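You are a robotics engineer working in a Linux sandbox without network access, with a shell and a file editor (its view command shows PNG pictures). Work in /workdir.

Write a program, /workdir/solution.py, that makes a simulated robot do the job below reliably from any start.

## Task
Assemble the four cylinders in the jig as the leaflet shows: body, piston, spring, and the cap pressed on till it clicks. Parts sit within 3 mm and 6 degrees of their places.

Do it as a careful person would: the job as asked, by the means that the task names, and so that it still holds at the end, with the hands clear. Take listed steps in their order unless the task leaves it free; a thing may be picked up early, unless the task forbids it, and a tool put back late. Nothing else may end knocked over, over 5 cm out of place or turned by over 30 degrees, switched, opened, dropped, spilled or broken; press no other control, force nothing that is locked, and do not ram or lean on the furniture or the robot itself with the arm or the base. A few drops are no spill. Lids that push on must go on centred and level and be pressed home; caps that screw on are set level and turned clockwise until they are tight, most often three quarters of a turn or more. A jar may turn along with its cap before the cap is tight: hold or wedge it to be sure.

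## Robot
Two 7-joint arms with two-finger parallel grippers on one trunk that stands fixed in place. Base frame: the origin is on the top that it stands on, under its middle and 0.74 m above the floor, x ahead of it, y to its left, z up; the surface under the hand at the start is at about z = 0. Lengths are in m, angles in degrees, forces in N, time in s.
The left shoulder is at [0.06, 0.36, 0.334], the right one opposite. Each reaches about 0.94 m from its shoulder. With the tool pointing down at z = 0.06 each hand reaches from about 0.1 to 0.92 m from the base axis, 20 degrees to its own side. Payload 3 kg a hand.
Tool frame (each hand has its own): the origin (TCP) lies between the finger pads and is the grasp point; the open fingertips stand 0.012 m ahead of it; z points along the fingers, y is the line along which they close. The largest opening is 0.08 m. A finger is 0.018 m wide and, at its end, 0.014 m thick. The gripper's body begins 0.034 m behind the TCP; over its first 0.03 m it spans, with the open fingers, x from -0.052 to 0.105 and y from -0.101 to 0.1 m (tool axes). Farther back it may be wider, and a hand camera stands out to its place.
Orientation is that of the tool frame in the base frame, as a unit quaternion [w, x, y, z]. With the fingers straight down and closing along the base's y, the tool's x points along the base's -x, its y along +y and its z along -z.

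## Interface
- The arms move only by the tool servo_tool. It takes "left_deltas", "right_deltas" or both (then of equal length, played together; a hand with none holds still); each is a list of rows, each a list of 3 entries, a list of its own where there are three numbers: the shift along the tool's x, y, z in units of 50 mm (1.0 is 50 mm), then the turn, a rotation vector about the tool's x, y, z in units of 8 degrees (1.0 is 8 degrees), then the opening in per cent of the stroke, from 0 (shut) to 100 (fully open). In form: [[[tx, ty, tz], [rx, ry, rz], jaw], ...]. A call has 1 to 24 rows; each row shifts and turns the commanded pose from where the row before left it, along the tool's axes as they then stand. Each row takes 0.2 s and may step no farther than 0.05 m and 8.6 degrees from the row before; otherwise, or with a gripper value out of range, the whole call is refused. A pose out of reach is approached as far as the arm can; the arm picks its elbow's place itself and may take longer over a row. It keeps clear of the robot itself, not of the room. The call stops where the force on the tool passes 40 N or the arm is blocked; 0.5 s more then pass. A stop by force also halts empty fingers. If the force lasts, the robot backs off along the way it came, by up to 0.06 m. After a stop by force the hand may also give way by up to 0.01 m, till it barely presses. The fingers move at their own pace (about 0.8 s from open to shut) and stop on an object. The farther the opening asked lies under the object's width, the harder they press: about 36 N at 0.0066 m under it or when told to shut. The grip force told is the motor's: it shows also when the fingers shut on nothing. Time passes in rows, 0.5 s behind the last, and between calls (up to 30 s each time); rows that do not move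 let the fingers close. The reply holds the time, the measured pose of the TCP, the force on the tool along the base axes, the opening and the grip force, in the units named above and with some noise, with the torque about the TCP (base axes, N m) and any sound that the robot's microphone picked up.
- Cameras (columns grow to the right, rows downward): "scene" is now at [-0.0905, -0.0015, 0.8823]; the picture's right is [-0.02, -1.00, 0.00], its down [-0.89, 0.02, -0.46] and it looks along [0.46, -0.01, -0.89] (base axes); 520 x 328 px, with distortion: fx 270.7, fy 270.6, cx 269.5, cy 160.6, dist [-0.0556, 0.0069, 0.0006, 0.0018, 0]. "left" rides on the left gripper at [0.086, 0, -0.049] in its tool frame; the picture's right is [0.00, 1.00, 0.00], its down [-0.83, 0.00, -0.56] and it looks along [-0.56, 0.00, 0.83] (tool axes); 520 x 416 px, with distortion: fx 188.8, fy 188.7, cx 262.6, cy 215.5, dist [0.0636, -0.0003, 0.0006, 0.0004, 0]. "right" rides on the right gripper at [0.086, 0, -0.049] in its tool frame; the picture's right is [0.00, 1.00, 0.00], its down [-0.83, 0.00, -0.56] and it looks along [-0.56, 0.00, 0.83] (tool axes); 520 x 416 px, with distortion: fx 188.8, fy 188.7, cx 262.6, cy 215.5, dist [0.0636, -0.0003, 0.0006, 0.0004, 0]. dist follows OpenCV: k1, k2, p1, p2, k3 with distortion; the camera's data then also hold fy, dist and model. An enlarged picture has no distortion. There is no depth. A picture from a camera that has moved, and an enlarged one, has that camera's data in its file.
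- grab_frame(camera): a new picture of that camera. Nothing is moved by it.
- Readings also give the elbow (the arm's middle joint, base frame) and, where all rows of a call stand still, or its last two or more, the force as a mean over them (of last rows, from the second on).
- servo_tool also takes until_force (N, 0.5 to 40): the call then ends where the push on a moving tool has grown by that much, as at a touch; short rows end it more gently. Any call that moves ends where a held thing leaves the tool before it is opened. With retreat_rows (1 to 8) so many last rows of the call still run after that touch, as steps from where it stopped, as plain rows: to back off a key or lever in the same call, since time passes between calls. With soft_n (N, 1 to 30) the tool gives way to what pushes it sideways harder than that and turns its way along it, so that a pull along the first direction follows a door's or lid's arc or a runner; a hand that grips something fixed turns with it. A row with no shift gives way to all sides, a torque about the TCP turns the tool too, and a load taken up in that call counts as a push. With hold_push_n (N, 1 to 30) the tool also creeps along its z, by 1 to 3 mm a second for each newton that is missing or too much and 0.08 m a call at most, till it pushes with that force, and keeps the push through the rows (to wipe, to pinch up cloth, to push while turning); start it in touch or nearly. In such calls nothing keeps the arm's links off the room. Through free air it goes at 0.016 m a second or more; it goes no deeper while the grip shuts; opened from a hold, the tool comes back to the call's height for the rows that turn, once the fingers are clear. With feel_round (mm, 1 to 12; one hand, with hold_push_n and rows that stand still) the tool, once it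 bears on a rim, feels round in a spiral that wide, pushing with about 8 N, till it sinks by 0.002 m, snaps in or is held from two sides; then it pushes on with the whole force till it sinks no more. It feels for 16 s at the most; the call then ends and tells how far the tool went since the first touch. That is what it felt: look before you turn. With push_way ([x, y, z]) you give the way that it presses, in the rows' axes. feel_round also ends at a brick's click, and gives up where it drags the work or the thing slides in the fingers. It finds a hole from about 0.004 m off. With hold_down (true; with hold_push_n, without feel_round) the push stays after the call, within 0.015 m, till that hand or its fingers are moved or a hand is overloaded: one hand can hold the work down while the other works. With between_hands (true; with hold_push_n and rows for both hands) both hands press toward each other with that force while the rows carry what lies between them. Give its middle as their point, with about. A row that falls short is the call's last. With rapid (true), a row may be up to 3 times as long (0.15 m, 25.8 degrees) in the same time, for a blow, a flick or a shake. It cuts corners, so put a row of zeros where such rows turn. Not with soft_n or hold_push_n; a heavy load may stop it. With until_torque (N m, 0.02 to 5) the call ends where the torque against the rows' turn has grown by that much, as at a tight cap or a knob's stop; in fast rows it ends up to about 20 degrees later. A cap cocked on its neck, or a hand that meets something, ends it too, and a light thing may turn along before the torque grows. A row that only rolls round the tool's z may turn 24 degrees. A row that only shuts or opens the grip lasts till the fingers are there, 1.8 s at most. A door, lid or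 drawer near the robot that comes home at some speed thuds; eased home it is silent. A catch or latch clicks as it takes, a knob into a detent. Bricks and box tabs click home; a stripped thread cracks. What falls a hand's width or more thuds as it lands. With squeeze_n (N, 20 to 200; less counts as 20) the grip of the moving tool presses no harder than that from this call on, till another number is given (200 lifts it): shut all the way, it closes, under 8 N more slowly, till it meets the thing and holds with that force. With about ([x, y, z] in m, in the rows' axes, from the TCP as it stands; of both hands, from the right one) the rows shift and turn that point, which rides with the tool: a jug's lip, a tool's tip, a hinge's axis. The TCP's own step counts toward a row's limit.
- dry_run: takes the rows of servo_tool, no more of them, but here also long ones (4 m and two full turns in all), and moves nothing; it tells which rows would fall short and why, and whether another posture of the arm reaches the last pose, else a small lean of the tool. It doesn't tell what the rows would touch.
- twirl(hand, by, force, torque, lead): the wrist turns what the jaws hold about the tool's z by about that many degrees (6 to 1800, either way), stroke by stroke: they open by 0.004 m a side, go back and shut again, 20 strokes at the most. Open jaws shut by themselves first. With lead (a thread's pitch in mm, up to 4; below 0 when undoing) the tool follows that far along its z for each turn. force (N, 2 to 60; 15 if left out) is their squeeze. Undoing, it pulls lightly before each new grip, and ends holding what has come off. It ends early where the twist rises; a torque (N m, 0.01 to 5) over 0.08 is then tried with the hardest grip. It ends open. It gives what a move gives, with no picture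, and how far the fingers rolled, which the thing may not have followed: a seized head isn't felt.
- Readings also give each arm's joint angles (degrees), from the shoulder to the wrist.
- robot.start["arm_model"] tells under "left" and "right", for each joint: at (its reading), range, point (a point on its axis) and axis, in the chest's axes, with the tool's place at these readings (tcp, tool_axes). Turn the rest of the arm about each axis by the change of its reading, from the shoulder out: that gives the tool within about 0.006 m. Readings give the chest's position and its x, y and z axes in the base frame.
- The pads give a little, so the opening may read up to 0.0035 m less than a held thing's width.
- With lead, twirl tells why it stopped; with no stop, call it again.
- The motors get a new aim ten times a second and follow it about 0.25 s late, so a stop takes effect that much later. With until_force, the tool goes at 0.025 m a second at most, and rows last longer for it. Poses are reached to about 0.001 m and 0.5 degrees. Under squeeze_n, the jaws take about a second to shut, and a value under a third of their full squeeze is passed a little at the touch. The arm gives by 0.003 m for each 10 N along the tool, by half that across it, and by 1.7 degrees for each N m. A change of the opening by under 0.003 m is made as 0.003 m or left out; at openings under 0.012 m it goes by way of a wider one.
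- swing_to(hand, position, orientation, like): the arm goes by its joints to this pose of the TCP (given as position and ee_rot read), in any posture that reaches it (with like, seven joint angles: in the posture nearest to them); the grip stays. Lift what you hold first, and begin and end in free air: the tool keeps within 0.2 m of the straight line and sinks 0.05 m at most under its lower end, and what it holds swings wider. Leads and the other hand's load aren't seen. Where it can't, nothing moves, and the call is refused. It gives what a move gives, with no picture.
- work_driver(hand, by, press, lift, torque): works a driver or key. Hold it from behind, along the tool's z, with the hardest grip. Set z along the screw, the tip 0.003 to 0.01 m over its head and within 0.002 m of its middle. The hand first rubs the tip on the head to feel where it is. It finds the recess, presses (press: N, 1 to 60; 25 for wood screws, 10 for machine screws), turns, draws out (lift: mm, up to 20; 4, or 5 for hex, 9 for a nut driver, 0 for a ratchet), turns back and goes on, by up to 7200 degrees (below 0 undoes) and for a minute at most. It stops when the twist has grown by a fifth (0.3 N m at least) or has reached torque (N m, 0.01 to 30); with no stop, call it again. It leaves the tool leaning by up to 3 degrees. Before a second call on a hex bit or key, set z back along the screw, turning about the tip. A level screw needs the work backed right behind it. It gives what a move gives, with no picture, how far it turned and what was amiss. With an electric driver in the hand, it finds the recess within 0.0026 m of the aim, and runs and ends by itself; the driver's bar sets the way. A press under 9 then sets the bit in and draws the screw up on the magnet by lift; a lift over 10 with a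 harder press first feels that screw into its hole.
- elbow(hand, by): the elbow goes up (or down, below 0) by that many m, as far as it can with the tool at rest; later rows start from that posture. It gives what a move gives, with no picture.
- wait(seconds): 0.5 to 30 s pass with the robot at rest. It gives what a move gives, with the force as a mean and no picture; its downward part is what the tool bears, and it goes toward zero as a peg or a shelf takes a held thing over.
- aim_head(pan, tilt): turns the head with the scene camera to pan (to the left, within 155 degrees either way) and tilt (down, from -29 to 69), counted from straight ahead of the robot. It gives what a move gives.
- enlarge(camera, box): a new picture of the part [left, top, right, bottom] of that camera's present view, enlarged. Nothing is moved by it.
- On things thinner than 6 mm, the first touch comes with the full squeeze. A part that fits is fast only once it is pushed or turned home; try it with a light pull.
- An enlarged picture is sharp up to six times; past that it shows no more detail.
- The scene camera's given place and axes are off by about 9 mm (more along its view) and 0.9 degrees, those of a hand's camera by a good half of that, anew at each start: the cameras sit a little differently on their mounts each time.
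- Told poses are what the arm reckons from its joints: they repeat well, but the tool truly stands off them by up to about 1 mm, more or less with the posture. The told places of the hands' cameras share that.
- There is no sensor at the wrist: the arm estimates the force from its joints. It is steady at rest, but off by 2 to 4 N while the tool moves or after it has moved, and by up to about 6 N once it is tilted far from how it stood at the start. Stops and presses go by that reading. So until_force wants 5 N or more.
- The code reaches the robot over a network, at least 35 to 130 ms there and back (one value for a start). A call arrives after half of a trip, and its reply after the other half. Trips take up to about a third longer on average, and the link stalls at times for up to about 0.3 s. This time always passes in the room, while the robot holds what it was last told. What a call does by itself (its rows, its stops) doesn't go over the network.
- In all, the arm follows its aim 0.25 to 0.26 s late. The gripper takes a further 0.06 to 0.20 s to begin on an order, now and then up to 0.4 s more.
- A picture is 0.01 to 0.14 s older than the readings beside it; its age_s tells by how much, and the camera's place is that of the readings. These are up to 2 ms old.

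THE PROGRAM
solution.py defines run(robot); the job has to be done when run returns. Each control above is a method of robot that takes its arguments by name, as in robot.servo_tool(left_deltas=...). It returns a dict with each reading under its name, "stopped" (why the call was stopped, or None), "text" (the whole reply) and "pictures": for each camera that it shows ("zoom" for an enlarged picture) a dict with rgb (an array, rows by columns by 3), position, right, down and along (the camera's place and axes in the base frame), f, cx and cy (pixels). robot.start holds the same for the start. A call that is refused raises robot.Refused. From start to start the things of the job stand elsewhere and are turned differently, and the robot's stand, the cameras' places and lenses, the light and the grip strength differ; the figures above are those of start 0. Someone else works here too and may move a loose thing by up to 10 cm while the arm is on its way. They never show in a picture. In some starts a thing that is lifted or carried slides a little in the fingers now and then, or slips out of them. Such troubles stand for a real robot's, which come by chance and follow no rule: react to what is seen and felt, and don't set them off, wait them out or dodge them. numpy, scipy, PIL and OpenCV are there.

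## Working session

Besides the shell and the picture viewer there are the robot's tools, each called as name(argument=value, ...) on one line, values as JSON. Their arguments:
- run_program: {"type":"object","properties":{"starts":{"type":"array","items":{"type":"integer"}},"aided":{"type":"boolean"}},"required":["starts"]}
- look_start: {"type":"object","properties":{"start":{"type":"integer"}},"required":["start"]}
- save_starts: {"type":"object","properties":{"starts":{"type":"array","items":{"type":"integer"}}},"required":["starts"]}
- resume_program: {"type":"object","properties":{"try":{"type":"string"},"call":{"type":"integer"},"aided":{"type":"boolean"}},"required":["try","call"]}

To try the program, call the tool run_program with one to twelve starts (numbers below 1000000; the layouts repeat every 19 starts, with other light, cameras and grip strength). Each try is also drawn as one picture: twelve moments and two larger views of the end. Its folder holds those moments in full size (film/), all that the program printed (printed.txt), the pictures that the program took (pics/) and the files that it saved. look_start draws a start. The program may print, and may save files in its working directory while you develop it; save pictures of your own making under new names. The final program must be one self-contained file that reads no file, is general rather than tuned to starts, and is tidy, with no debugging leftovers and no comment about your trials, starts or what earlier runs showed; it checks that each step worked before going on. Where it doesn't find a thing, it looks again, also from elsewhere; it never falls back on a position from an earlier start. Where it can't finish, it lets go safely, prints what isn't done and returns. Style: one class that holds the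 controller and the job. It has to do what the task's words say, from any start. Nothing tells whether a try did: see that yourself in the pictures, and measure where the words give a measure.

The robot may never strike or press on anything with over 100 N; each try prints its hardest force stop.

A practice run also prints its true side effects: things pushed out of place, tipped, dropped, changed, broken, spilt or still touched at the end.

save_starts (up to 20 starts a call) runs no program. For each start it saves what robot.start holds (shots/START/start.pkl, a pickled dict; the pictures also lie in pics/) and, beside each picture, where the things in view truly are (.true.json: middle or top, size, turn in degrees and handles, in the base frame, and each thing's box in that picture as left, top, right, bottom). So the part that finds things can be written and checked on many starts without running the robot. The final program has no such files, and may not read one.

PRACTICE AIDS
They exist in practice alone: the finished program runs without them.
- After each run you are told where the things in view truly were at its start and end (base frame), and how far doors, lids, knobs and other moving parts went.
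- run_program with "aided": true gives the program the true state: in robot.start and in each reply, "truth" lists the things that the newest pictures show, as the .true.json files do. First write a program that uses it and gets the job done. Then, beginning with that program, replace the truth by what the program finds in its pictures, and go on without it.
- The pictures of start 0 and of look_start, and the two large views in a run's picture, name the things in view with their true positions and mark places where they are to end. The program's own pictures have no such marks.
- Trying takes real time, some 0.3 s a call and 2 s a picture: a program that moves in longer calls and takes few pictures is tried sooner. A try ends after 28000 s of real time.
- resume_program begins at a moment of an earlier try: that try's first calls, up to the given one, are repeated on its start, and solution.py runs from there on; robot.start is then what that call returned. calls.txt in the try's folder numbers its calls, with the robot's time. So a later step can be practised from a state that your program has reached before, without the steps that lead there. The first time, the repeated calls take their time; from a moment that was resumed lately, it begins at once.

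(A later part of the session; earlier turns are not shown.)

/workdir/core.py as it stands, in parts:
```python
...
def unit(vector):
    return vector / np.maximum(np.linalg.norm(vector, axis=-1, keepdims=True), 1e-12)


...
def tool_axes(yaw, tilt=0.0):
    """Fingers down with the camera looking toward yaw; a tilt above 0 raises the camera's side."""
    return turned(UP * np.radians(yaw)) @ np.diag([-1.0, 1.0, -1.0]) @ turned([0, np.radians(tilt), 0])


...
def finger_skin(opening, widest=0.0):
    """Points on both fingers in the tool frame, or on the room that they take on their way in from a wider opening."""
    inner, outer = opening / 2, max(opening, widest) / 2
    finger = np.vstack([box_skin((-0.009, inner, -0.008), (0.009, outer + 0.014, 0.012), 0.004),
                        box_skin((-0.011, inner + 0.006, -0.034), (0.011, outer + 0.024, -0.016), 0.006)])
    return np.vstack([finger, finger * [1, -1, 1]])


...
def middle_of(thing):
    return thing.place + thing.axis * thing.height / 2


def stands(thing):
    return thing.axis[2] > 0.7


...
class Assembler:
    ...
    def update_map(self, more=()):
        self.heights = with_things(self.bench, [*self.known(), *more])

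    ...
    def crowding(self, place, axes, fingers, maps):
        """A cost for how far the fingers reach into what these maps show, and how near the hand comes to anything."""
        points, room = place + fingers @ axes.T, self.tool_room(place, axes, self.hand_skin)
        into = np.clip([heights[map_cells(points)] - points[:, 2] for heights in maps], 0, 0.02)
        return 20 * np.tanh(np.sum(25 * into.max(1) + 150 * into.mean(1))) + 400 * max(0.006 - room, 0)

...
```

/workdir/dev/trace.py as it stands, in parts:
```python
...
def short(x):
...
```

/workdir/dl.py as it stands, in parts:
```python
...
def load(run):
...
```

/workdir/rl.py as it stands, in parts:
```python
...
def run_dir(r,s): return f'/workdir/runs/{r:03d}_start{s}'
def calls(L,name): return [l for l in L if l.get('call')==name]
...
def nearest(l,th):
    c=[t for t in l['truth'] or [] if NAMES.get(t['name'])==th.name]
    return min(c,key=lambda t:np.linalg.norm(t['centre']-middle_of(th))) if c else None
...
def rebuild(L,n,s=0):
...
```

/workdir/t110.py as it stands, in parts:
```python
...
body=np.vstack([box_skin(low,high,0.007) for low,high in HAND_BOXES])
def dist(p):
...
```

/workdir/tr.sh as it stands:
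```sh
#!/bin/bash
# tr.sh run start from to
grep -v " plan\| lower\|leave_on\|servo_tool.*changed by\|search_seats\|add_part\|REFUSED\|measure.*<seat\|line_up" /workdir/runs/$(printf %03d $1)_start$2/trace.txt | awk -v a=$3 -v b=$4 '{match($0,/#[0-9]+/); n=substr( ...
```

run_program(starts=[164,165,166,167,168,169,170,186,224,243,226,245], aided=true)

```text
start 164: the program ran to its end; ended at 868 s after 603 calls; force stops 0; side effects: none; picture: runs/042_start164/film.png
truly, at the start (base frame, m): black cylinder body middle [0.368, 0.08, 0.041], turned -90.0 degrees; small silver piston middle [0.396, -0.308, 0.024], turned -83.0 degrees; return spring middle [0.488, -0.178, 0.007], turned -169.0 degrees; red cylinder body middle [0.387, 0.221, 0.017], turned -73.0 degrees; large black piston middle [0.277, -0.322, 0.024], turned -83.0 degrees; silver cylinder body middle [0.249, 0.179, 0.017], turned -73.0 degrees; large black piston middle [0.456, -0.3, 0.024], turned -83.0 degrees; black cylinder body middle [0.318, 0.2, 0.017], turned -73.0 degrees; small silver piston middle [0.337, -0.315, 0.024], turned -83.0 degrees; return spring middle [0.479, -0.103, 0.007], turned -103.0 degrees; blue end cap middle [0.279, -0.528, 0.01], turned -68.0 degrees; blue end cap middle [0.342, -0.502, 0.01], turned -68.0 degrees; blue end cap middle [0.405, -0.476, 0.01], turned -68.0 degrees; leaflet middle [0.642, -0.18, 0.133], turned -90.0 degrees; long green tray middle [0.366, -0.311, 0.005], turned -83.0 degrees; long white tray middle [0.31, -0.515, 0.005], turned -68.0 degrees
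truly, at the end (base frame, m): black cylinder body middle [0.298, -0.018, 0.027], turned -120.0 degrees; small silver piston middle [0.298, -0.018, 0.037], turned -38.0 degrees; red cylinder body middle [0.298, -0.085, 0.027], turned 136.0 degrees; large black piston middle [0.298, -0.085, 0.037], turned -71.0 degrees; silver cylinder body middle [0.298, -0.154, 0.027], turned -97.0 degrees; return spring middle [0.299, -0.222, 0.029], turned 102.0 degrees; black cylinder body middle [0.299, -0.222, 0.027], turned 76.0 degrees; small silver piston middle [0.299, -0.222, 0.037], turned -91.0 degrees; blue end cap middle [0.299, -0.222, 0.042], turned 8.0 degrees; blue end cap middle [0.299, -0.154, 0.043], turned 7.0 degrees; blue end cap middle [0.298, -0.085, 0.043], turned -8.0 degrees; blue end cap middle [0.298, -0.018, 0.043], turned -8.0 degrees
stacks [4, 4, 4, 4] pressed [0, 1, 2, 3] calls 603 pics 183 time 867.7 bumps 0 grip@215 search_a@483

start 165: the program ran to its end; ended at 796 s after 522 calls; force stops 0; side effects: none; picture: runs/042_start165/film.png
truly, at the start (base frame, m): black cylinder body middle [0.368, 0.28, 0.041], turned -90.0 degrees; small silver piston middle [0.406, -0.13, 0.024], turned -95.0 degrees; return spring middle [0.3, 0.254, 0.007], turned -166.0 degrees; red cylinder body middle [0.377, 0.43, 0.017], turned -93.0 degrees; large black piston middle [0.286, -0.12, 0.024], turned -95.0 degrees; return spring middle [0.4, -0.05, 0.007], turned 99.0 degrees; large black piston middle [0.466, -0.134, 0.024], turned -95.0 degrees; return spring middle [0.49, 0.112, 0.007], turned 164.0 degrees; black cylinder body middle [0.305, 0.434, 0.017], turned -93.0 degrees; small silver piston middle [0.346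, -0.125, 0.024], turned -95.0 degrees; blue end cap middle [0.227, -0.285, 0.01], turned -84.0 degrees; blue end cap middle [0.295, -0.278, 0.01], turned -84.0 degrees; blue end cap middle [0.363, -0.271, 0.01], turned -84.0 degrees; blue end cap middle [0.43, -0.263, 0.01], turned -84.0 degrees; pressure gauge middle [0.473, 0.537, 0.027], turned -90.0 degrees; leaflet middle [0.64, 0.029, 0.133], turned -89.0 degrees
truly, at the end (base frame, m): black cylinder body middle [0.298, 0.183, 0.027], turned -74.0 degrees; small silver piston middle [0.297, -0.022, 0.037], turned -109.0 degrees; return spring middle [0.299, 0.183, 0.029], turned 176.0 degrees; red cylinder body middle [0.298, 0.114, 0.027], turned -78.0 degrees; return spring middle [0.296, -0.022, 0.029], turned 69.0 degrees; silver cylinder body middle [0.298, 0.046, 0.027], turned -168.0 degrees; large black piston middle [0.298, 0.047, 0.037], turned -94.0 degrees; return spring middle [0.297, 0.115, 0.029], turned 179.0 degrees; black cylinder body middle [0.298, -0.022, 0.027], turned -168.0 degrees; blue end cap middle [0.297, -0.022, 0.043], turned -145.0 degrees; blue end cap middle [0.298, 0.114, 0.043], turned -100.0 degrees; blue end cap middle [0.298, 0.183, 0.043], turned 21.0 degrees; blue end cap middle [0.298, 0.046, 0.043], turned -24.0 degrees
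stacks [4, 4, 4, 4] pressed [0, 1, 2, 3] calls 522 pics 132 time 795.6 bumps 0 ease_off@272 put_down@345

start 166: the program ran to its end; ended at 749 s after 489 calls; force stops 0; side effects: none; picture: runs/042_start166/film.png
truly, at the start (base frame, m): black cylinder body middle [0.368, 0.23, 0.041], turned -90.0 degrees; small silver piston middle [0.414, -0.187, 0.024], turned -87.0 degrees; return spring middle [0.366, 0.004, 0.007], turned -65.0 degrees; red cylinder body middle [0.534, 0.354, 0.017], turned -100.0 degrees; large black piston middle [0.294, -0.192, 0.024], turned -87.0 degrees; return spring middle [0.376, 0.103, 0.007], turned 62.0 degrees; silver cylinder body middle [0.392, 0.379, 0.017], turned -100.0 degrees; large black piston middle [0.474, -0.184, 0.024], turned -87.0 degrees; black cylinder body middle [0.463, 0.366, 0.017], turned -100.0 degrees; small silver piston middle [0.354, -0.189, 0.024], turned -87.0 degrees; blue end cap middle [0.348, -0.313, 0.01], turned -90.0 degrees; blue end cap middle [0.416, -0.312, 0.01], turned -90.0 degrees; blue end cap middle [0.484, -0.311, 0.01], turned -90.0 degrees; blue end cap middle [0.552, -0.311, 0.01], turned -90.0 degrees; leaflet middle [0.642, -0.03, 0.133], turned -90.0 degrees; long grey tray middle [0.463, 0.366, 0.005], turned -100.0 degrees
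truly, at the end (base frame, m): black cylinder body middle [0.298, 0.132, 0.027], turned -73.0 degrees; small silver piston middle [0.299, -0.071, 0.037], turned -74.0 degrees; return spring middle [0.298, 0.064, 0.029], turned -81.0 degrees; red cylinder body middle [0.299, 0.064, 0.027], turned 169.0 degrees; return spring middle [0.298, 0.133, 0.029], turned 70.0 degrees; silver cylinder body middle [0.298, -0.004, 0.027], turned -146.0 degrees; large black piston middle [0.299, -0.004, 0.037], turned -147.0 degrees; return spring middle [0.299, -0.07, 0.029], turned 98.0 degrees; black cylinder body middle [0.298, -0.071, 0.027], turned 154.0 degrees; return spring middle [0.298, -0.004, 0.029], turned 157.0 degrees; blue end cap middle [0.297, 0.132, 0.043], turned -29.0 degrees; blue end cap middle [0.299, 0.064, 0.043], turned -149.0 degrees; blue end cap middle [0.298, -0.004, 0.042], turned -44.0 degrees; blue end cap middle [0.299, -0.071, 0.043], turned -90.0 degrees
stacks [4, 4, 4, 4] pressed [0, 1, 2, 3] calls 489 pics 129 time 749.2 bumps 0

start 167: the program ran to its end; ended at 794 s after 503 calls; force stops 0; side effects: none; picture: runs/042_start167/film.png
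truly, at the start (base frame, m): black cylinder body middle [0.368, 0.28, 0.041], turned -90.0 degrees; small silver piston middle [0.385, -0.151, 0.024], turned -90.0 degrees; red cylinder body middle [0.397, 0.396, 0.017], turned -105.0 degrees; large black piston middle [0.265, -0.151, 0.024], turned -90.0 degrees; silver cylinder body middle [0.257, 0.433, 0.017], turned -105.0 degrees; large black piston middle [0.445, -0.151, 0.024], turned -90.0 degrees; return spring middle [0.436, 0.209, 0.007], turned 90.0 degrees; black cylinder body middle [0.327, 0.414, 0.017], turned -105.0 degrees; small silver piston middle [0.325, -0.151, 0.024], turned -90.0 degrees; return spring middle [0.46, 0.048, 0.007], turned 86.0 degrees; blue end cap middle [0.253, -0.334, 0.01], turned -71.0 degrees; blue end cap middle [0.318, -0.312, 0.01], turned -71.0 degrees; blue end cap middle [0.382, -0.29, 0.01], turned -71.0 degrees; blue end cap middle [0.446, -0.269, 0.01], turned -71.0 degrees; leaflet middle [0.642, 0.02, 0.133], turned -90.0 degrees; pressure gauge middle [0.473, 0.537, 0.027], turned -90.0 degrees
truly, at the end (base frame, m): black cylinder body middle [0.298, 0.182, 0.027], turned -106.0 degrees; small silver piston middle [0.299, -0.022, 0.037], turned -105.0 degrees; return spring middle [0.298, 0.182, 0.029], turned -55.0 degrees; red cylinder body middle [0.298, 0.114, 0.027], turned -120.0 degrees; silver cylinder body middle [0.298, 0.046, 0.027], turned 179.0 degrees; return spring middle [0.298, 0.113, 0.029], turned 75.0 degrees; black cylinder body middle [0.298, -0.022, 0.027], turned -166.0 degrees; return spring middle [0.299, -0.022, 0.029], turned -126.0 degrees; blue end cap middle [0.298, -0.022, 0.042], turned -87.0 degrees; blue end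 cap middle [0.298, 0.047, 0.043], turned -86.0 degrees; blue end cap middle [0.298, 0.114, 0.043], turned -27.0 degrees; blue end cap middle [0.299, 0.183, 0.043], turned -58.0 degrees
stacks [4, 4, 4, 4] pressed [0, 1, 2, 3] calls 503 pics 132 time 793.8 bumps 0 put_down@337

start 168: the program ran to its end; ended at 841 s after 534 calls; force stops 0; side effects: none; picture: runs/042_start168/film.png
truly, at the start (base frame, m): black cylinder body middle [0.378, 0.233, 0.041], turned -92.0 degrees; small silver piston middle [0.39, -0.166, 0.024], turned -89.0 degrees; return spring middle [0.576, 0.327, 0.007], turned 121.0 degrees; red cylinder body middle [0.404, 0.366, 0.017], turned -92.0 degrees; large black piston middle [0.27, -0.168, 0.024], turned -89.0 degrees; return spring middle [0.486, 0.034, 0.007], turned -40.0 degrees; silver cylinder body middle [0.26, 0.37, 0.017], turned -92.0 degrees; large black piston middle [0.45, -0.164, 0.024], turned -89.0 degrees; return spring middle [0.377, 0.106, 0.007], turned 100.0 degrees; black cylinder body middle [0.332, 0.368, 0.017], turned -92.0 degrees; small silver piston middle [0.33, -0.167, 0.024], turned -89.0 degrees; blue end cap middle [0.284, -0.309, 0.01], turned -102.0 degrees; blue end cap middle [0.351, -0.323, 0.01], turned -102.0 degrees; blue end cap middle [0.417, -0.337, 0.01], turned -102.0 degrees; blue end cap middle [0.484, -0.351, 0.01], turned -102.0 degrees; leaflet middle [0.642, -0.03, 0.133], turned -90.0 degrees
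truly, at the end (base frame, m): black cylinder body middle [0.298, 0.132, 0.027], turned -107.0 degrees; small silver piston middle [0.298, -0.073, 0.037], turned -59.0 degrees; return spring middle [0.299, -0.073, 0.029], turned 64.0 degrees; red cylinder body middle [0.299, 0.064, 0.027], turned -152.0 degrees; return spring middle [0.298, -0.004, 0.029], turned -38.0 degrees; silver cylinder body middle [0.298, -0.005, 0.027], turned -29.0 degrees; return spring middle [0.3, 0.132, 0.029], turned 87.0 degrees; black cylinder body middle [0.298, -0.072, 0.027], turned 46.0 degrees; return spring middle [0.298, 0.064, 0.029], turned -62.0 degrees; blue end cap middle [0.299, 0.132, 0.043], turned -165.0 degrees; blue end cap middle [0.298, 0.064, 0.043], turned -147.0 degrees; blue end cap middle [0.298, -0.005, 0.043], turned -82.0 degrees; blue end cap middle [0.298, -0.073, 0.043], turned -87.0 degrees
stacks [4, 4, 4, 4] pressed [0, 1, 2, 3] calls 534 pics 135 time 841.0 bumps 0 grip@140

start 169: the program ran to its end; ended at 934 s after 579 calls; force stops 0; side effects: none; picture: runs/042_start169/film.png
truly, at the start (base frame, m): black cylinder body middle [0.377, 0.178, 0.041], turned -95.0 degrees; small silver piston middle [0.372, -0.211, 0.024], turned -76.0 degrees; red cylinder body middle [0.394, 0.329, 0.017], turned -84.0 degrees; large black piston middle [0.255, -0.239, 0.024], turned -76.0 degrees; silver cylinder body middle [0.251, 0.315, 0.017], turned -84.0 degrees; large black piston middle [0.43, -0.197, 0.024], turned -76.0 degrees; return spring middle [0.484, 0.092, 0.007], turned 16.0 degrees; black cylinder body middle [0.323, 0.322, 0.017], turned -84.0 degrees; small silver piston middle [0.313, -0.225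, 0.024], turned -76.0 degrees; blue end cap middle [0.349, -0.402, 0.01], turned -80.0 degrees; blue end cap middle [0.416, -0.391, 0.01], turned -80.0 degrees; blue end cap middle [0.483, -0.38, 0.01], turned -80.0 degrees; blue end cap middle [0.551, -0.368, 0.01], turned -80.0 degrees; leaflet middle [0.642, -0.078, 0.133], turned -91.0 degrees; pressure gauge middle [0.473, 0.437, 0.027], turned -90.0 degrees; long grey tray middle [0.323, 0.322, 0.005], turned -84.0 degrees
truly, at the end (base frame, m): black cylinder body middle [0.298, 0.081, 0.027], turned -109.0 degrees; small silver piston middle [0.299, 0.081, 0.037], turned -31.0 degrees; return spring middle [0.297, 0.014, 0.029], turned 144.0 degrees; red cylinder body middle [0.298, 0.014, 0.027], turned -55.0 degrees; return spring middle [0.299, 0.082, 0.029], turned -48.0 degrees; silver cylinder body middle [0.298, -0.055, 0.027], turned -54.0 degrees; large black piston middle [0.299, -0.055, 0.037], turned -132.0 degrees; return spring middle [0.299, -0.054, 0.029], turned 17.0 degrees; black cylinder body middle [0.298, -0.123, 0.027], turned -83.0 degrees; small silver piston middle [0.298, -0.123, 0.037], turned -91.0 degrees; return spring middle [0.297, -0.123, 0.029], turned 0.0 degrees; blue end cap middle [0.299, 0.081, 0.043], turned 160.0 degrees; blue end cap middle [0.298, 0.014, 0.043], turned 70.0 degrees; blue end cap middle [0.299, -0.055, 0.043], turned -32.0 degrees; blue end cap middle [0.298, -0.123, 0.043], turned 63.0 degrees
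stacks [4, 4, 4, 4] pressed [0, 1, 2, 3] calls 579 pics 151 time 934.3 bumps 0 put_down@266 grip@485 ease_off@578

start 170: the program ran to its end; ended at 802 s after 516 calls; force stops 0; side effects: none; picture: runs/042_start170/film.png
truly, at the start (base frame, m): black cylinder body middle [0.368, 0.18, 0.041], turned -90.0 degrees; small silver piston middle [0.352, -0.233, 0.024], turned -99.0 degrees; return spring middle [0.502, 0.07, 0.007], turned -101.0 degrees; red cylinder body middle [0.433, 0.293, 0.017], turned -85.0 degrees; large black piston middle [0.233, -0.215, 0.024], turned -99.0 degrees; silver cylinder body middle [0.29, 0.282, 0.017], turned -85.0 degrees; large black piston middle [0.411, -0.242, 0.024], turned -99.0 degrees; black cylinder body middle [0.362, 0.288, 0.017], turned -85.0 degrees; small silver piston middle [0.292, -0.224, 0.024], turned -99.0 degrees; blue end cap middle [0.334, -0.387, 0.01], turned -83.0 degrees; blue end cap middle [0.402, -0.379, 0.01], turned -83.0 degrees; blue end cap middle [0.469, -0.371, 0.01], turned -83.0 degrees; blue end cap middle [0.537, -0.363, 0.01], turned -83.0 degrees; leaflet middle [0.642, -0.08, 0.133], turned -90.0 degrees; pressure gauge middle [0.473, 0.437, 0.027], turned -90.0 degrees; green air coupling middle [0.473, 0.493, 0.027], turned -90.0 degrees
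truly, at the end (base frame, m): black cylinder body middle [0.298, 0.082, 0.027], turned -119.0 degrees; small silver piston middle [0.298, -0.122, 0.037], turned -100.0 degrees; return spring middle [0.298, -0.054, 0.029], turned -96.0 degrees; red cylinder body middle [0.298, 0.014, 0.027], turned -115.0 degrees; return spring middle [0.298, -0.122, 0.029], turned 157.0 degrees; silver cylinder body middle [0.298, -0.054, 0.027], turned -135.0 degrees; large black piston middle [0.298, -0.054, 0.037], turned -100.0 degrees; return spring middle [0.297, 0.083, 0.029], turned 85.0 degrees; black cylinder body middle [0.298, -0.122, 0.027], turned -54.0 degrees; return spring middle [0.299, 0.016, 0.029], turned -178.0 degrees; blue end cap middle [0.298, 0.082, 0.043], turned -159.0 degrees; blue end cap middle [0.298, 0.014, 0.043], turned 23.0 degrees; blue end cap middle [0.298, -0.055, 0.043], turned -83.0 degrees; blue end cap middle [0.298, -0.122, 0.043], turned 67.0 degrees
stacks [4, 4, 4, 4] pressed [0, 1, 2, 3] calls 516 pics 132 time 802.2 bumps 0 put_down@335

start 186: the program ran to its end; ended at 870 s after 549 calls; force stops 0; side effects: none; picture: runs/042_start186/film.png
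truly, at the start (base frame, m): black cylinder body middle [0.368, 0.28, 0.041], turned -90.0 degrees; small silver piston middle [0.385, -0.151, 0.024], turned -90.0 degrees; return spring middle [0.368, 0.073, 0.007], turned -92.0 degrees; red cylinder body middle [0.397, 0.396, 0.017], turned -105.0 degrees; large black piston middle [0.265, -0.151, 0.024], turned -90.0 degrees; silver cylinder body middle [0.257, 0.433, 0.017], turned -105.0 degrees; large black piston middle [0.445, -0.151, 0.024], turned -90.0 degrees; return spring middle [0.436, 0.209, 0.007], turned 90.0 degrees; black cylinder body middle [0.327, 0.414, 0.017], turned -105.0 degrees; small silver piston middle [0.325, -0.151, 0.024], turned -90.0 degrees; return spring middle [0.46, 0.048, 0.007], turned 86.0 degrees; blue end cap middle [0.253, -0.334, 0.01], turned -71.0 degrees; blue end cap middle [0.318, -0.312, 0.01], turned -71.0 degrees; blue end cap middle [0.382, -0.29, 0.01], turned -71.0 degrees; blue end cap middle [0.446, -0.269, 0.01], turned -71.0 degrees; leaflet middle [0.642, 0.02, 0.133], turned -90.0 degrees
truly, at the end (base frame, m): black cylinder body middle [0.298, 0.182, 0.027], turned -89.0 degrees; small silver piston middle [0.298, -0.023, 0.037], turned -105.0 degrees; return spring middle [0.296, 0.182, 0.029], turned -90.0 degrees; red cylinder body middle [0.298, 0.114, 0.027], turned -117.0 degrees; silver cylinder body middle [0.298, 0.046, 0.027], turned -62.0 degrees; return spring middle [0.297, 0.115, 0.029], turned 61.0 degrees; black cylinder body middle [0.298, -0.022, 0.027], turned -172.0 degrees; return spring middle [0.299, -0.023, 0.029], turned 36.0 degrees; blue end cap middle [0.298, -0.022, 0.043], turned -130.0 degrees; blue end cap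 middle [0.298, 0.046, 0.043], turned -26.0 degrees; blue end cap middle [0.298, 0.115, 0.043], turned -56.0 degrees; blue end cap middle [0.298, 0.182, 0.042], turned -56.0 degrees
stacks [4, 4, 4, 4] pressed [0, 1, 2, 3] calls 549 pics 147 time 870.4 bumps 0 examine@201 put_down@376 measure@393 examine@393

start 224: the program ran to its end; ended at 839 s after 530 calls; force stops 0; side effects: none; picture: runs/042_start224/film.png
truly, at the start (base frame, m): black cylinder body middle [0.368, 0.28, 0.041], turned -90.0 degrees; small silver piston middle [0.385, -0.151, 0.024], turned -90.0 degrees; return spring middle [0.368, 0.073, 0.007], turned -92.0 degrees; red cylinder body middle [0.397, 0.395, 0.017], turned -105.0 degrees; large black piston middle [0.265, -0.151, 0.024], turned -90.0 degrees; silver cylinder body middle [0.258, 0.433, 0.017], turned -105.0 degrees; large black piston middle [0.445, -0.151, 0.024], turned -90.0 degrees; return spring middle [0.436, 0.209, 0.007], turned 90.0 degrees; black cylinder body middle [0.327, 0.414, 0.017], turned -105.0 degrees; small silver piston middle [0.325, -0.151, 0.024], turned -90.0 degrees; return spring middle [0.46, 0.048, 0.007], turned 86.0 degrees; blue end cap middle [0.253, -0.334, 0.01], turned -71.0 degrees; blue end cap middle [0.317, -0.312, 0.01], turned -71.0 degrees; blue end cap middle [0.382, -0.29, 0.01], turned -71.0 degrees; blue end cap middle [0.446, -0.269, 0.01], turned -71.0 degrees; leaflet middle [0.642, 0.02, 0.133], turned -90.0 degrees
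truly, at the end (base frame, m): black cylinder body middle [0.298, 0.182, 0.027], turned -90.0 degrees; small silver piston middle [0.299, -0.023, 0.037], turned -121.0 degrees; return spring middle [0.299, 0.181, 0.029], turned -77.0 degrees; red cylinder body middle [0.298, 0.114, 0.027], turned -75.0 degrees; silver cylinder body middle [0.298, 0.046, 0.027], turned -180.0 degrees; return spring middle [0.298, 0.113, 0.029], turned 121.0 degrees; black cylinder body middle [0.298, -0.022, 0.027], turned -165.0 degrees; return spring middle [0.299, -0.023, 0.029], turned -142.0 degrees; blue end cap middle [0.298, -0.023, 0.043], turned -86.0 degrees; blue end cap middle [0.298, 0.046, 0.043], turned -116.0 degrees; blue end cap middle [0.298, 0.114, 0.043], turned -26.0 degrees; blue end cap middle [0.298, 0.183, 0.043], turned -12.0 degrees
stacks [4, 4, 4, 4] pressed [0, 1, 2, 3] calls 530 pics 135 time 838.9 bumps 0 grip@297 put_down@362

start 243: the program ran to its end; ended at 798 s after 519 calls; force stops 0; side effects: none; picture: runs/042_start243/film.png
truly, at the start (base frame, m): black cylinder body middle [0.368, 0.28, 0.041], turned -90.0 degrees; small silver piston middle [0.385, -0.151, 0.024], turned -90.0 degrees; return spring middle [0.368, 0.073, 0.007], turned -92.0 degrees; red cylinder body middle [0.397, 0.396, 0.017], turned -105.0 degrees; large black piston middle [0.265, -0.151, 0.024], turned -90.0 degrees; silver cylinder body middle [0.257, 0.433, 0.017], turned -105.0 degrees; large black piston middle [0.445, -0.151, 0.024], turned -90.0 degrees; return spring middle [0.436, 0.209, 0.007], turned 90.0 degrees; black cylinder body middle [0.327, 0.414, 0.017], turned -105.0 degrees; small silver piston middle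 [0.325, -0.151, 0.024], turned -90.0 degrees; return spring middle [0.46, 0.048, 0.007], turned 86.0 degrees; blue end cap middle [0.253, -0.334, 0.01], turned -71.0 degrees; blue end cap middle [0.318, -0.312, 0.01], turned -71.0 degrees; blue end cap middle [0.382, -0.29, 0.01], turned -71.0 degrees; blue end cap middle [0.446, -0.269, 0.01], turned -71.0 degrees; leaflet middle [0.642, 0.02, 0.133], turned -90.0 degrees
truly, at the end (base frame, m): black cylinder body middle [0.298, 0.183, 0.027], turned -104.0 degrees; small silver piston middle [0.299, -0.022, 0.037], turned -77.0 degrees; return spring middle [0.298, 0.184, 0.029], turned -53.0 degrees; red cylinder body middle [0.298, 0.113, 0.027], turned -162.0 degrees; silver cylinder body middle [0.298, 0.046, 0.027], turned -180.0 degrees; return spring middle [0.298, 0.113, 0.029], turned 79.0 degrees; black cylinder body middle [0.298, -0.022, 0.027], turned -166.0 degrees; return spring middle [0.3, -0.021, 0.029], turned -174.0 degrees; blue end cap middle [0.298, -0.022, 0.042], turned -117.0 degrees; blue end cap middle [0.299, 0.046, 0.043], turned -71.0 degrees; blue end cap middle [0.298, 0.113, 0.043], turned 52.0 degrees; blue end cap middle [0.298, 0.183, 0.043], turned 34.0 degrees
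stacks [4, 4, 4, 4] pressed [0, 1, 2, 3] calls 519 pics 132 time 798.1 bumps 0 put_down@345

start 226: the program ran to its end; ended at 1069 s after 637 calls; force stops 0; side effects: none; picture: runs/042_start226/film.png
truly, at the start (base frame, m): black cylinder body middle [0.377, 0.178, 0.041], turned -95.0 degrees; small silver piston middle [0.372, -0.211, 0.024], turned -76.0 degrees; red cylinder body middle [0.394, 0.329, 0.017], turned -84.0 degrees; large black piston middle [0.255, -0.239, 0.024], turned -76.0 degrees; silver cylinder body middle [0.251, 0.315, 0.017], turned -84.0 degrees; large black piston middle [0.43, -0.197, 0.024], turned -76.0 degrees; return spring middle [0.484, 0.092, 0.007], turned 16.0 degrees; black cylinder body middle [0.323, 0.322, 0.017], turned -84.0 degrees; small silver piston middle [0.313, -0.225, 0.024], turned -76.0 degrees; blue end cap middle [0.349, -0.402, 0.01], turned -80.0 degrees; blue end cap middle [0.416, -0.391, 0.01], turned -80.0 degrees; blue end cap middle [0.483, -0.38, 0.01], turned -80.0 degrees; blue end cap middle [0.551, -0.368, 0.01], turned -80.0 degrees; leaflet middle [0.642, -0.078, 0.133], turned -91.0 degrees; pressure gauge middle [0.473, 0.437, 0.027], turned -90.0 degrees; green air coupling middle [0.473, 0.493, 0.027], turned -90.0 degrees
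truly, at the end (base frame, m): black cylinder body middle [0.298, -0.122, 0.027], turned 138.0 degrees; return spring middle [0.297, 0.014, 0.029], turned 144.0 degrees; red cylinder body middle [0.298, 0.014, 0.027], turned -23.0 degrees; return spring middle [0.298, 0.083, 0.029], turned -61.0 degrees; silver cylinder body middle [0.297, -0.054, 0.027], turned -54.0 degrees; large black piston middle [0.297, 0.014, 0.037], turned -92.0 degrees; return spring middle [0.296, -0.053, 0.029], turned -129.0 degrees; black cylinder body middle [0.298, 0.082, 0.027], turned -98.0 degrees; small silver piston middle [0.298, -0.123, 0.037], turned -89.0 degrees; return spring middle [0.298, -0.123, 0.029], turned -172.0 degrees; blue end cap middle [0.298, 0.014, 0.043], turned -16.0 degrees; blue end cap middle [0.298, 0.082, 0.043], turned 25.0 degrees; blue end cap middle [0.297, -0.054, 0.043], turned 9.0 degrees; blue end cap middle [0.298, -0.123, 0.043], turned -17.0 degrees
stacks [4, 4, 4, 4] pressed [0, 1, 2, 3] calls 637 pics 164 time 1069.3 bumps 0 examine@142 examine@156 grip@235 examine@248 pass_ove@280 grip@577

start 245: the program ran to its end; ended at 769 s after 481 calls; force stops 0; side effects: none; picture: runs/042_start245/film.png
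truly, at the start (base frame, m): black cylinder body middle [0.377, 0.178, 0.041], turned -95.0 degrees; small silver piston middle [0.372, -0.211, 0.024], turned -76.0 degrees; red cylinder body middle [0.394, 0.329, 0.017], turned -84.0 degrees; large black piston middle [0.255, -0.239, 0.024], turned -76.0 degrees; silver cylinder body middle [0.251, 0.315, 0.017], turned -84.0 degrees; large black piston middle [0.43, -0.197, 0.024], turned -76.0 degrees; return spring middle [0.484, 0.092, 0.007], turned 16.0 degrees; black cylinder body middle [0.323, 0.322, 0.017], turned -84.0 degrees; small silver piston middle [0.313, -0.225, 0.024], turned -76.0 degrees; blue end cap middle [0.349, -0.402, 0.01], turned -80.0 degrees; blue end cap middle [0.416, -0.391, 0.01], turned -80.0 degrees; blue end cap middle [0.483, -0.38, 0.01], turned -80.0 degrees; blue end cap middle [0.551, -0.368, 0.01], turned -80.0 degrees; leaflet middle [0.642, -0.078, 0.133], turned -91.0 degrees; pressure gauge middle [0.473, 0.437, 0.027], turned -90.0 degrees; spring holder middle [0.413, -0.02, 0.009], turned -90.0 degrees
truly, at the end (base frame, m): black cylinder body middle [0.298, 0.082, 0.027], turned -107.0 degrees; small silver piston middle [0.298, 0.082, 0.037], turned -31.0 degrees; return spring middle [0.299, 0.013, 0.029], turned 143.0 degrees; red cylinder body middle [0.298, 0.013, 0.027], turned -158.0 degrees; return spring middle [0.298, 0.082, 0.029], turned -16.0 degrees; silver cylinder body middle [0.299, -0.055, 0.027], turned -54.0 degrees; large black piston middle [0.298, 0.013, 0.037], turned -46.0 degrees; return spring middle [0.298, -0.056, 0.029], turned 10.0 degrees; black cylinder body middle [0.297, -0.122, 0.027], turned -85.0 degrees; small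 silver piston middle [0.298, -0.123, 0.037], turned -61.0 degrees; return spring middle [0.298, -0.123, 0.029], turned 16.0 degrees; blue end cap middle [0.298, 0.082, 0.043], turned -21.0 degrees; blue end cap middle [0.298, 0.013, 0.043], turned 26.0 degrees; blue end cap middle [0.299, -0.055, 0.043], turned -34.0 degrees; blue end cap middle [0.298, -0.123, 0.043], turned 11.0 degrees
stacks [4, 4, 4, 4] pressed [0, 1, 2, 3] calls 481 pics 129 time 768.6 bumps 0
```

```bash
cd /workdir && cat > inc.py <<'E'
from rl import *
def incidents(r,s):
    L=load(run_dir(r,s)); st={l['n']:l['state'] for l in L if l.get('reply')}
    for c in calls(L,'grip'):
        th,h=c['args'][:2]; last=st[max(n for n in st if n<=c['n'])]
        pk=[k for k in calls(L,'pick') if k['n']>=c['n']][0]
        if -0.004<last[h+'_opening']-th.width<0.002 and last[h+'_grip_force']>15: continue
        tb=[l for l in L if 'pic' in l and l['n']<=c['n0']][-1]; t0=nearest(tb,th)
        ta=[nearest(l,th) for l in L if 'pic' in l and l['n']>c['n'] and nearest(l,th)]
        ta=[t for t in ta[:3]]
        print(s,'#%d'%c['n0'],th.name,short(middle_of(th)),'stand' if stands(th) else 'lies',h,short(c['args'][3]),'z%.1f'%(c['args'][2][2]*1e3),'truth',t0 and (np.round(np.array(t0['centre'])*1e3).tolist(),t0['tilt']),'after',[(np.round(np.array(t['centre'])*1e3).astype(int).tolist(),t['tilt']) for t in ta[:2]])
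        print('    ',*[f"z{st[n][h+'_position'][2]*1e3:.1f}/o{st[n][h+'_opening']*1e3:.1f}{'/'+st[n]['stopped'].split('): ')[-1][:22] if st[n]['stopped'] else ''}" for n in range(c['n']-4,c['n']+1) if n in st])
if __name__=='__main__':
    for d in sorted(glob.glob(f'runs/{int(sys.argv[1]):03d}_start*')): incidents(int(sys.argv[1]),int(d.split('start')[1]))
E
python3 inc.py 37; python3 inc.py 42; grep -n "missing\|search_all" runs/042_start164/trace.txt | cut -c1-200;  ./tr.sh 42 165 262 285 200; ./tr.sh 42 169 570 590 200
```

```text
152 #299 spring [511.6, 31.1, 7.0] stand left R(yaw -150 tilt 30) z17.2 truth ([512.0, 30.0, 7.0], 0) after [([508, -64, 7], 0), ([508, -64, 7], 0)]
     z31.7/o27.9 z17.1/o27.9 z17.0/o0.0 z16.9/o12.0 z53.0/o12.0
154 #533 cap [434.9, -586.3, 10.1] stand right R(yaw -60 tilt 42) z23.5 truth ([434.0, -586.0, 10.0], 0) after [([338, -324, 82], 6), ([300, -320, 82], 0)]
     z57.1/o53.5 z35.8/o53.5 z24.2/o53.5 z24.1/o38.5 z56.2/o39.5
155 #337 spring [489.2, 385.0, 7.0] stand left R(yaw -75 tilt 0) z14.3 truth ([490.0, 386.0, 7.0], 0) after [([543, 394, 7], 0), ([543, 394, 7], 0)]
     z31.7/o28.1 z15.1/o28.1 z15.1/o0.0 z15.0/o12.1 z54.0/o12.1
157 #174 black body [397.3, 291.5, 16.1] stand right R(yaw 105 tilt 15) z33.5 truth ([398.0, 292.0, 17.0], 0) after [([337, 270, 17], 0), ([337, 270, 17], 0)]
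     z50.6/o54.0 z33.4/o54.0 z33.4/o0.0 z33.4/o12.0 z71.4/o12.0
157 #386 spring [574.3, -362.9, 7.0] lies right R(yaw -156 tilt 30) z17.2 truth ([575.0, -365.0, 7.0], 90) after [([575, -365, 7], 90), ([575, -365, 7], 90)]
     z52.0/o27.4 z32.8/o27.4 z25.2/o27.4/the force on the tool  z26.3/o27.4 z61.9/o27.4
157 #410 spring [575.0, -363.8, 7.0] lies right R(yaw 15 tilt -20) z16.7 truth ([575.0, -365.0, 7.0], 90) after [([575, -365, 7], 90), ([575, -365, 7], 90)]
     z53.9/o27.4 z32.8/o27.4 z24.6/o27.4/the force on the tool  z24.8/o27.4 z62.5/o27.4
164 #215 silver piston [337.3, -314.1, 23.8] stand left R(yaw -45 tilt 0) z42.3 truth ([337.0, -315.0, 24.0], 0) after [([314, -336, 24], 0), ([314, -336, 24], 0)]
     z59.6/o20.6 z42.2/o20.6 z42.2/o0.0 z42.2/o12.0 z81.9/o12.0
168 #140 red body [403.8, 366.2, 16.4] stand right R(yaw 0 tilt -10) z33.3 truth ([404.0, 366.0, 17.0], 0) after [([381, 385, 17], 0), ([381, 385, 17], 0)]
     z71.1/o51.4 z51.2/o51.4 z42.4/o51.4/the force on the tool  z43.2/o51.4 z81.7/o51.4
169 #485 cap [482.3, -380.0, 10.3] stand left R(yaw -60 tilt -20) z23.2 truth ([483.0, -380.0, 10.0], 0) after [([551, -368, 10], 0), ([551, -368, 10], 0)]
     z39.3/o52.6 z23.6/o52.6 z23.5/o0.0 z23.5/o12.1 z61.9/o12.1
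224 #297 spring [436.7, 209.6, 7.0] stand right R(yaw -105 tilt 15) z16.2 truth ([436.0, 209.0, 7.0], 0) after [([507, 148, 7], 0), ([507, 148, 7], 0)]
     z33.3/o27.9 z16.2/o27.9 z16.1/o0.0 z16.1/o12.1 z54.5/o12.1
226 #235 black body [308.1, 232.3, 11.7] lies right R(yaw 3 tilt 0) z14.3 truth ([308.0, 233.0, 13.0], 180) after [([308, 233, 13], 180), ([308, 233, 13], 180)]
     z52.6/o54.2 z32.3/o54.2 z22.0/o54.0/the force on the tool  z22.3/o54.2 z61.7/o54.2
226 #577 cap [549.6, -369.2, 9.1] stand right R(yaw 120 tilt -10) z21.0 truth ([551.0, -368.0, 10.0], 0) after [([492, -382, 10], 0), ([492, -382, 10], 0)]
     z23.8/o52.6/the force on the tool  z25.1/o52.6 z25.1/o0.0 z25.1/o12.1 z63.3/o12.1
3:wanted ['black body', 'red body', 'silver body', 'black body'] missing {'cap': 1}
215:  #483-558 t=794 cpu5.1 search_all[] -> None missing []
#272-273 ease_off[left] -> None
#274-277 measure right -> [<spring [300, 253, 0.0] UP>] | off truth [0.3, -0.6, 0.0] tilt 0
#277-283 grip[ right, [300, 253, 14], R(yaw 45 tilt 0)] held <spring [0.6, 0.0, 14] ax[0.0, -0.0, -1.0]> holds True
#283-285 measure[right, [<black body [297, 183, 14] UP>, <silver piston [297, 183, 17] UP>], 0.0060, 29999] -> [<black body [298, 182, 14] UP>, <silver piston [298, 182, 17] UP>] | off truth [0.2, -0.
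#283-290 insert[right, 0] -> True
#578-579 ease_off[left] -> None
```

```bash
cd /workdir && cat > t111.py <<'E'
from rl import *
exec(open('t110.py').read().split('def best')[0])
L=load(run_dir(39,207)); a=rebuild(L,420,207); a.parts=[]; a.update_map()
def search(spot,top,beyond):
    out=[]
    for yaw,tilt,op,side in itertools.product(range(0,360,10),(0,15,30,42,54),(0.0,0.03,0.056,0.08),(-1,1)):
        axes=tool_axes(yaw,tilt); tip=np.array([-0.009*(tilt>0),side*(op/2+0.007)*(op>0),0.012])
        fwd=unit(axes[:,2]*[1,1,0]); place=np.append(spot,top)+fwd*beyond-axes@tip
        f=place+finger_skin(op)@axes.T; p=place+body@axes.T
        real=min(dist(f).min(),dist(p).min(),p[:,2].min())
        cost=a.crowding(place,axes,finger_skin(op),[a.heights])
        out.append((round(real*1e3,1),round(cost,1),yaw,tilt,op,side))
    f=lambda o:' '.join(str(tuple(map(float,x))) for x in o)
    print(spot,top,'\n  real',f(sorted(out)[::-1][:3]),'\n  map ',f(sorted(out,key=lambda o:o[1])[:3]))
for spot in ([0.513,0.128],[0.53,0.133],[0.541,0.134],[0.50,0.135],[0.54,0.11]): search(np.array(spot),0.012,0.004)
for spot,top in (([0.525,0.12],0.012),([0.525,0.12],0.025),([0.535,0.13],0.04)): search(np.array(spot),top,0.0)
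E
python3 t111.py
```

```text
[0.513 0.128] 0.012 
  real (3.8, 33.3, 270.0, 30.0, 0.08, 1.0) (2.0, 46.6, 270.0, 15.0, 0.08, 1.0) (0.7, 45.8, 280.0, 15.0, 0.08, 1.0) 
  map  (-5.2, 21.0, 260.0, 42.0, 0.08, 1.0) (-11.0, 22.3, 250.0, 42.0, 0.08, 1.0) (-9.4, 23.3, 250.0, 54.0, 0.08, 1.0)
[0.53  0.133] 0.012 
  real (-5.6, 49.3, 270.0, 0.0, 0.08, 1.0) (-6.7, 40.0, 260.0, 30.0, 0.08, 1.0) (-7.3, 53.3, 320.0, 30.0, 0.08, 1.0) 
  map  (-11.0, 29.9, 240.0, 54.0, 0.08, 1.0) (-11.3, 31.2, 240.0, 42.0, 0.08, 1.0) (-11.3, 32.9, 250.0, 42.0, 0.08, 1.0)
[0.541 0.134] 0.012 
  real (-8.5, 56.0, 290.0, 15.0, 0.08, 1.0) (-8.7, 49.3, 300.0, 15.0, 0.03, 1.0) (-8.9, 48.6, 300.0, 15.0, 0.056, 1.0) 
  map  (-13.8, 33.9, 240.0, 54.0, 0.08, 1.0) (-11.4, 36.4, 230.0, 42.0, 0.08, 1.0) (-13.9, 37.4, 230.0, 54.0, 0.08, 1.0)
[0.5   0.135] 0.012 
  real (6.9, 38.8, 280.0, 42.0, 0.08, 1.0) (6.5, 43.2, 280.0, 30.0, 0.08, 1.0) (3.6, 43.5, 290.0, 42.0, 0.08, 1.0) 
  map  (-17.7, 18.9, 260.0, 42.0, 0.08, 1.0) (0.0, 19.9, 270.0, 54.0, 0.08, 1.0) (-3.7, 21.6, 260.0, 42.0, 0.056, 1.0)
[0.54 0.11] 0.012 
  real (-7.5, 32.3, 240.0, 54.0, 0.08, 1.0) (-7.7, 35.7, 320.0, 15.0, 0.08, 1.0) (-8.2, 39.8, 190.0, 54.0, 0.08, -1.0) 
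  map  (-11.4, 26.3, 210.0, 54.0, 0.0, -1.0) (-11.4, 26.3, 210.0, 54.0, 0.0, 1.0) (-11.0, 28.5, 200.0, 54.0, 0.0, -1.0)
[0.525 0.12 ] 0.012 
  real (-0.2, 33.8, 260.0, 15.0, 0.08, 1.0) (-0.9, 29.6, 260.0, 30.0, 0.08, 1.0) (-2.1, 26.7, 240.0, 54.0, 0.056, 1.0) 
  map  (-11.2, 21.5, 200.0, 54.0, 0.03, -1.0) (-11.2, 22.3, 240.0, 42.0, 0.08, 1.0) (-4.3, 23.5, 250.0, 42.0, 0.08, 1.0)
[0.525 0.12 ] 0.025 
  real (2.6, 29.1, 270.0, 15.0, 0.08, 1.0) (1.3, 22.4, 260.0, 42.0, 0.08, 1.0) (0.8, 34.5, 280.0, 0.0, 0.08, 1.0) 
  map  (-11.4, 13.6, 200.0, 54.0, 0.03, -1.0) (-11.1, 15.9, 200.0, 42.0, 0.03, -1.0) (-10.8, 16.0, 200.0, 54.0, 0.056, -1.0)
[0.535 0.13 ] 0.04 
  real (0.5, 34.3, 270.0, 15.0, 0.08, 1.0) (-0.0, 34.2, 270.0, 0.0, 0.08, 1.0) (-0.0, 34.2, 90.0, 0.0, 0.08, -1.0) 
  map  (-11.3, 15.9, 240.0, 54.0, 0.08, 1.0) (-11.3, 16.5, 240.0, 42.0, 0.08, 1.0) (-11.3, 19.3, 230.0, 42.0, 0.08, 1.0)
```

```bash
cd /workdir && ls && cat build.sh && wc -l src/*.py && python3 lint.py
```

```text
__pycache__
a.pkl
a.txt
b.pkl
b.txt
ba.py
build.sh
cache
cache.py
cam.py
core.py
core_036.py
dev
dl.py
drops.py
held_springs.pkl
inc.py
k1.txt
k2.txt
kin.py
kinsim.py
lint.py
mont.py
new1.py
new2.py
new3.py
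o.png
o1.png
o2.png
pics
pm.py
rl.py
runs
seat.py
seg.py
shots
solution.py
solution_037.py
src
src_024
src_025
src_028
src_029
src_031
src_033
src_034
src_036
src_037
src_old3
src_old4
start0
sub.py
t1.py
t10.py
t100.py
t101.py
t102.py
t103.py
t104.py
t105.py
t106.py
t107.py
t108.py
t109.py
t11.py
t110.py
t111.py
t12.py
t13.py
t14.py
t15.py
t16.py
t17.py
t18.py
t19.py
t2.py
t20.py
t21.py
t22.py
t23.py
t24.py
t25.py
t26.py
t27.py
t28.py
t29.py
t3.py
t30.py
t31.py
t32.py
t33.py
t34.py
t35.py
t36.py
t37.py
t38.py
t39.py
t4.py
t40.py
t41.py
t42.py
t43.py
t44.py
t45.py
t46.py
t47.py
t48.py
t49.py
t5.py
t50.py
t51.py
t52.py
t53.py
t54.py
t55.py
t56.py
t57.py
t58.py
t59.py
t6.py
t60.py
t61.py
t62.py
t63.py
t64.py
t65.py
t66.py
t67.py
t68.py
t69.py
t7.py
t70.py
t71.py
t72.py
t73.py
t74.py
t75.py
t76.py
t8.py
t80.py
t81.py
t82.py
t83.py
t84.py
t85.py
t9.py
t90.py
t91.py
t92.py
t93.py
t94.py
t95.py
t96.py
t97.py
t98.py
t99.py
tr.sh
v
xlib.py
#!/bin/bash
cd /workdir; cat src/*.py > core.py
if [ -n "$1" ]; then cat core.py dev/log.py dev/$1.py > solution.py; else cp core.py solution.py; fi
if [ -n "$2" ]; then sed -i "s/^SLIP = 0/SLIP = $2/" solution.py; fi
python3 -m py_compile solution.py
   107 src/00_head.py
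   208 src/10_geom.py
   108 src/12_map.py
   185 src/14_shapes.py
    47 src/15_fit.py
   231 src/16_find.py
   113 src/17_grasp.py
   184 src/20_motion.py
   166 src/30_travel.py
    63 src/40_calib.py
   153 src/50_search.py
   308 src/60_handle.py
    65 src/70_job.py
  1938 total
unused method __init__
unused func run
attrs never read []
```

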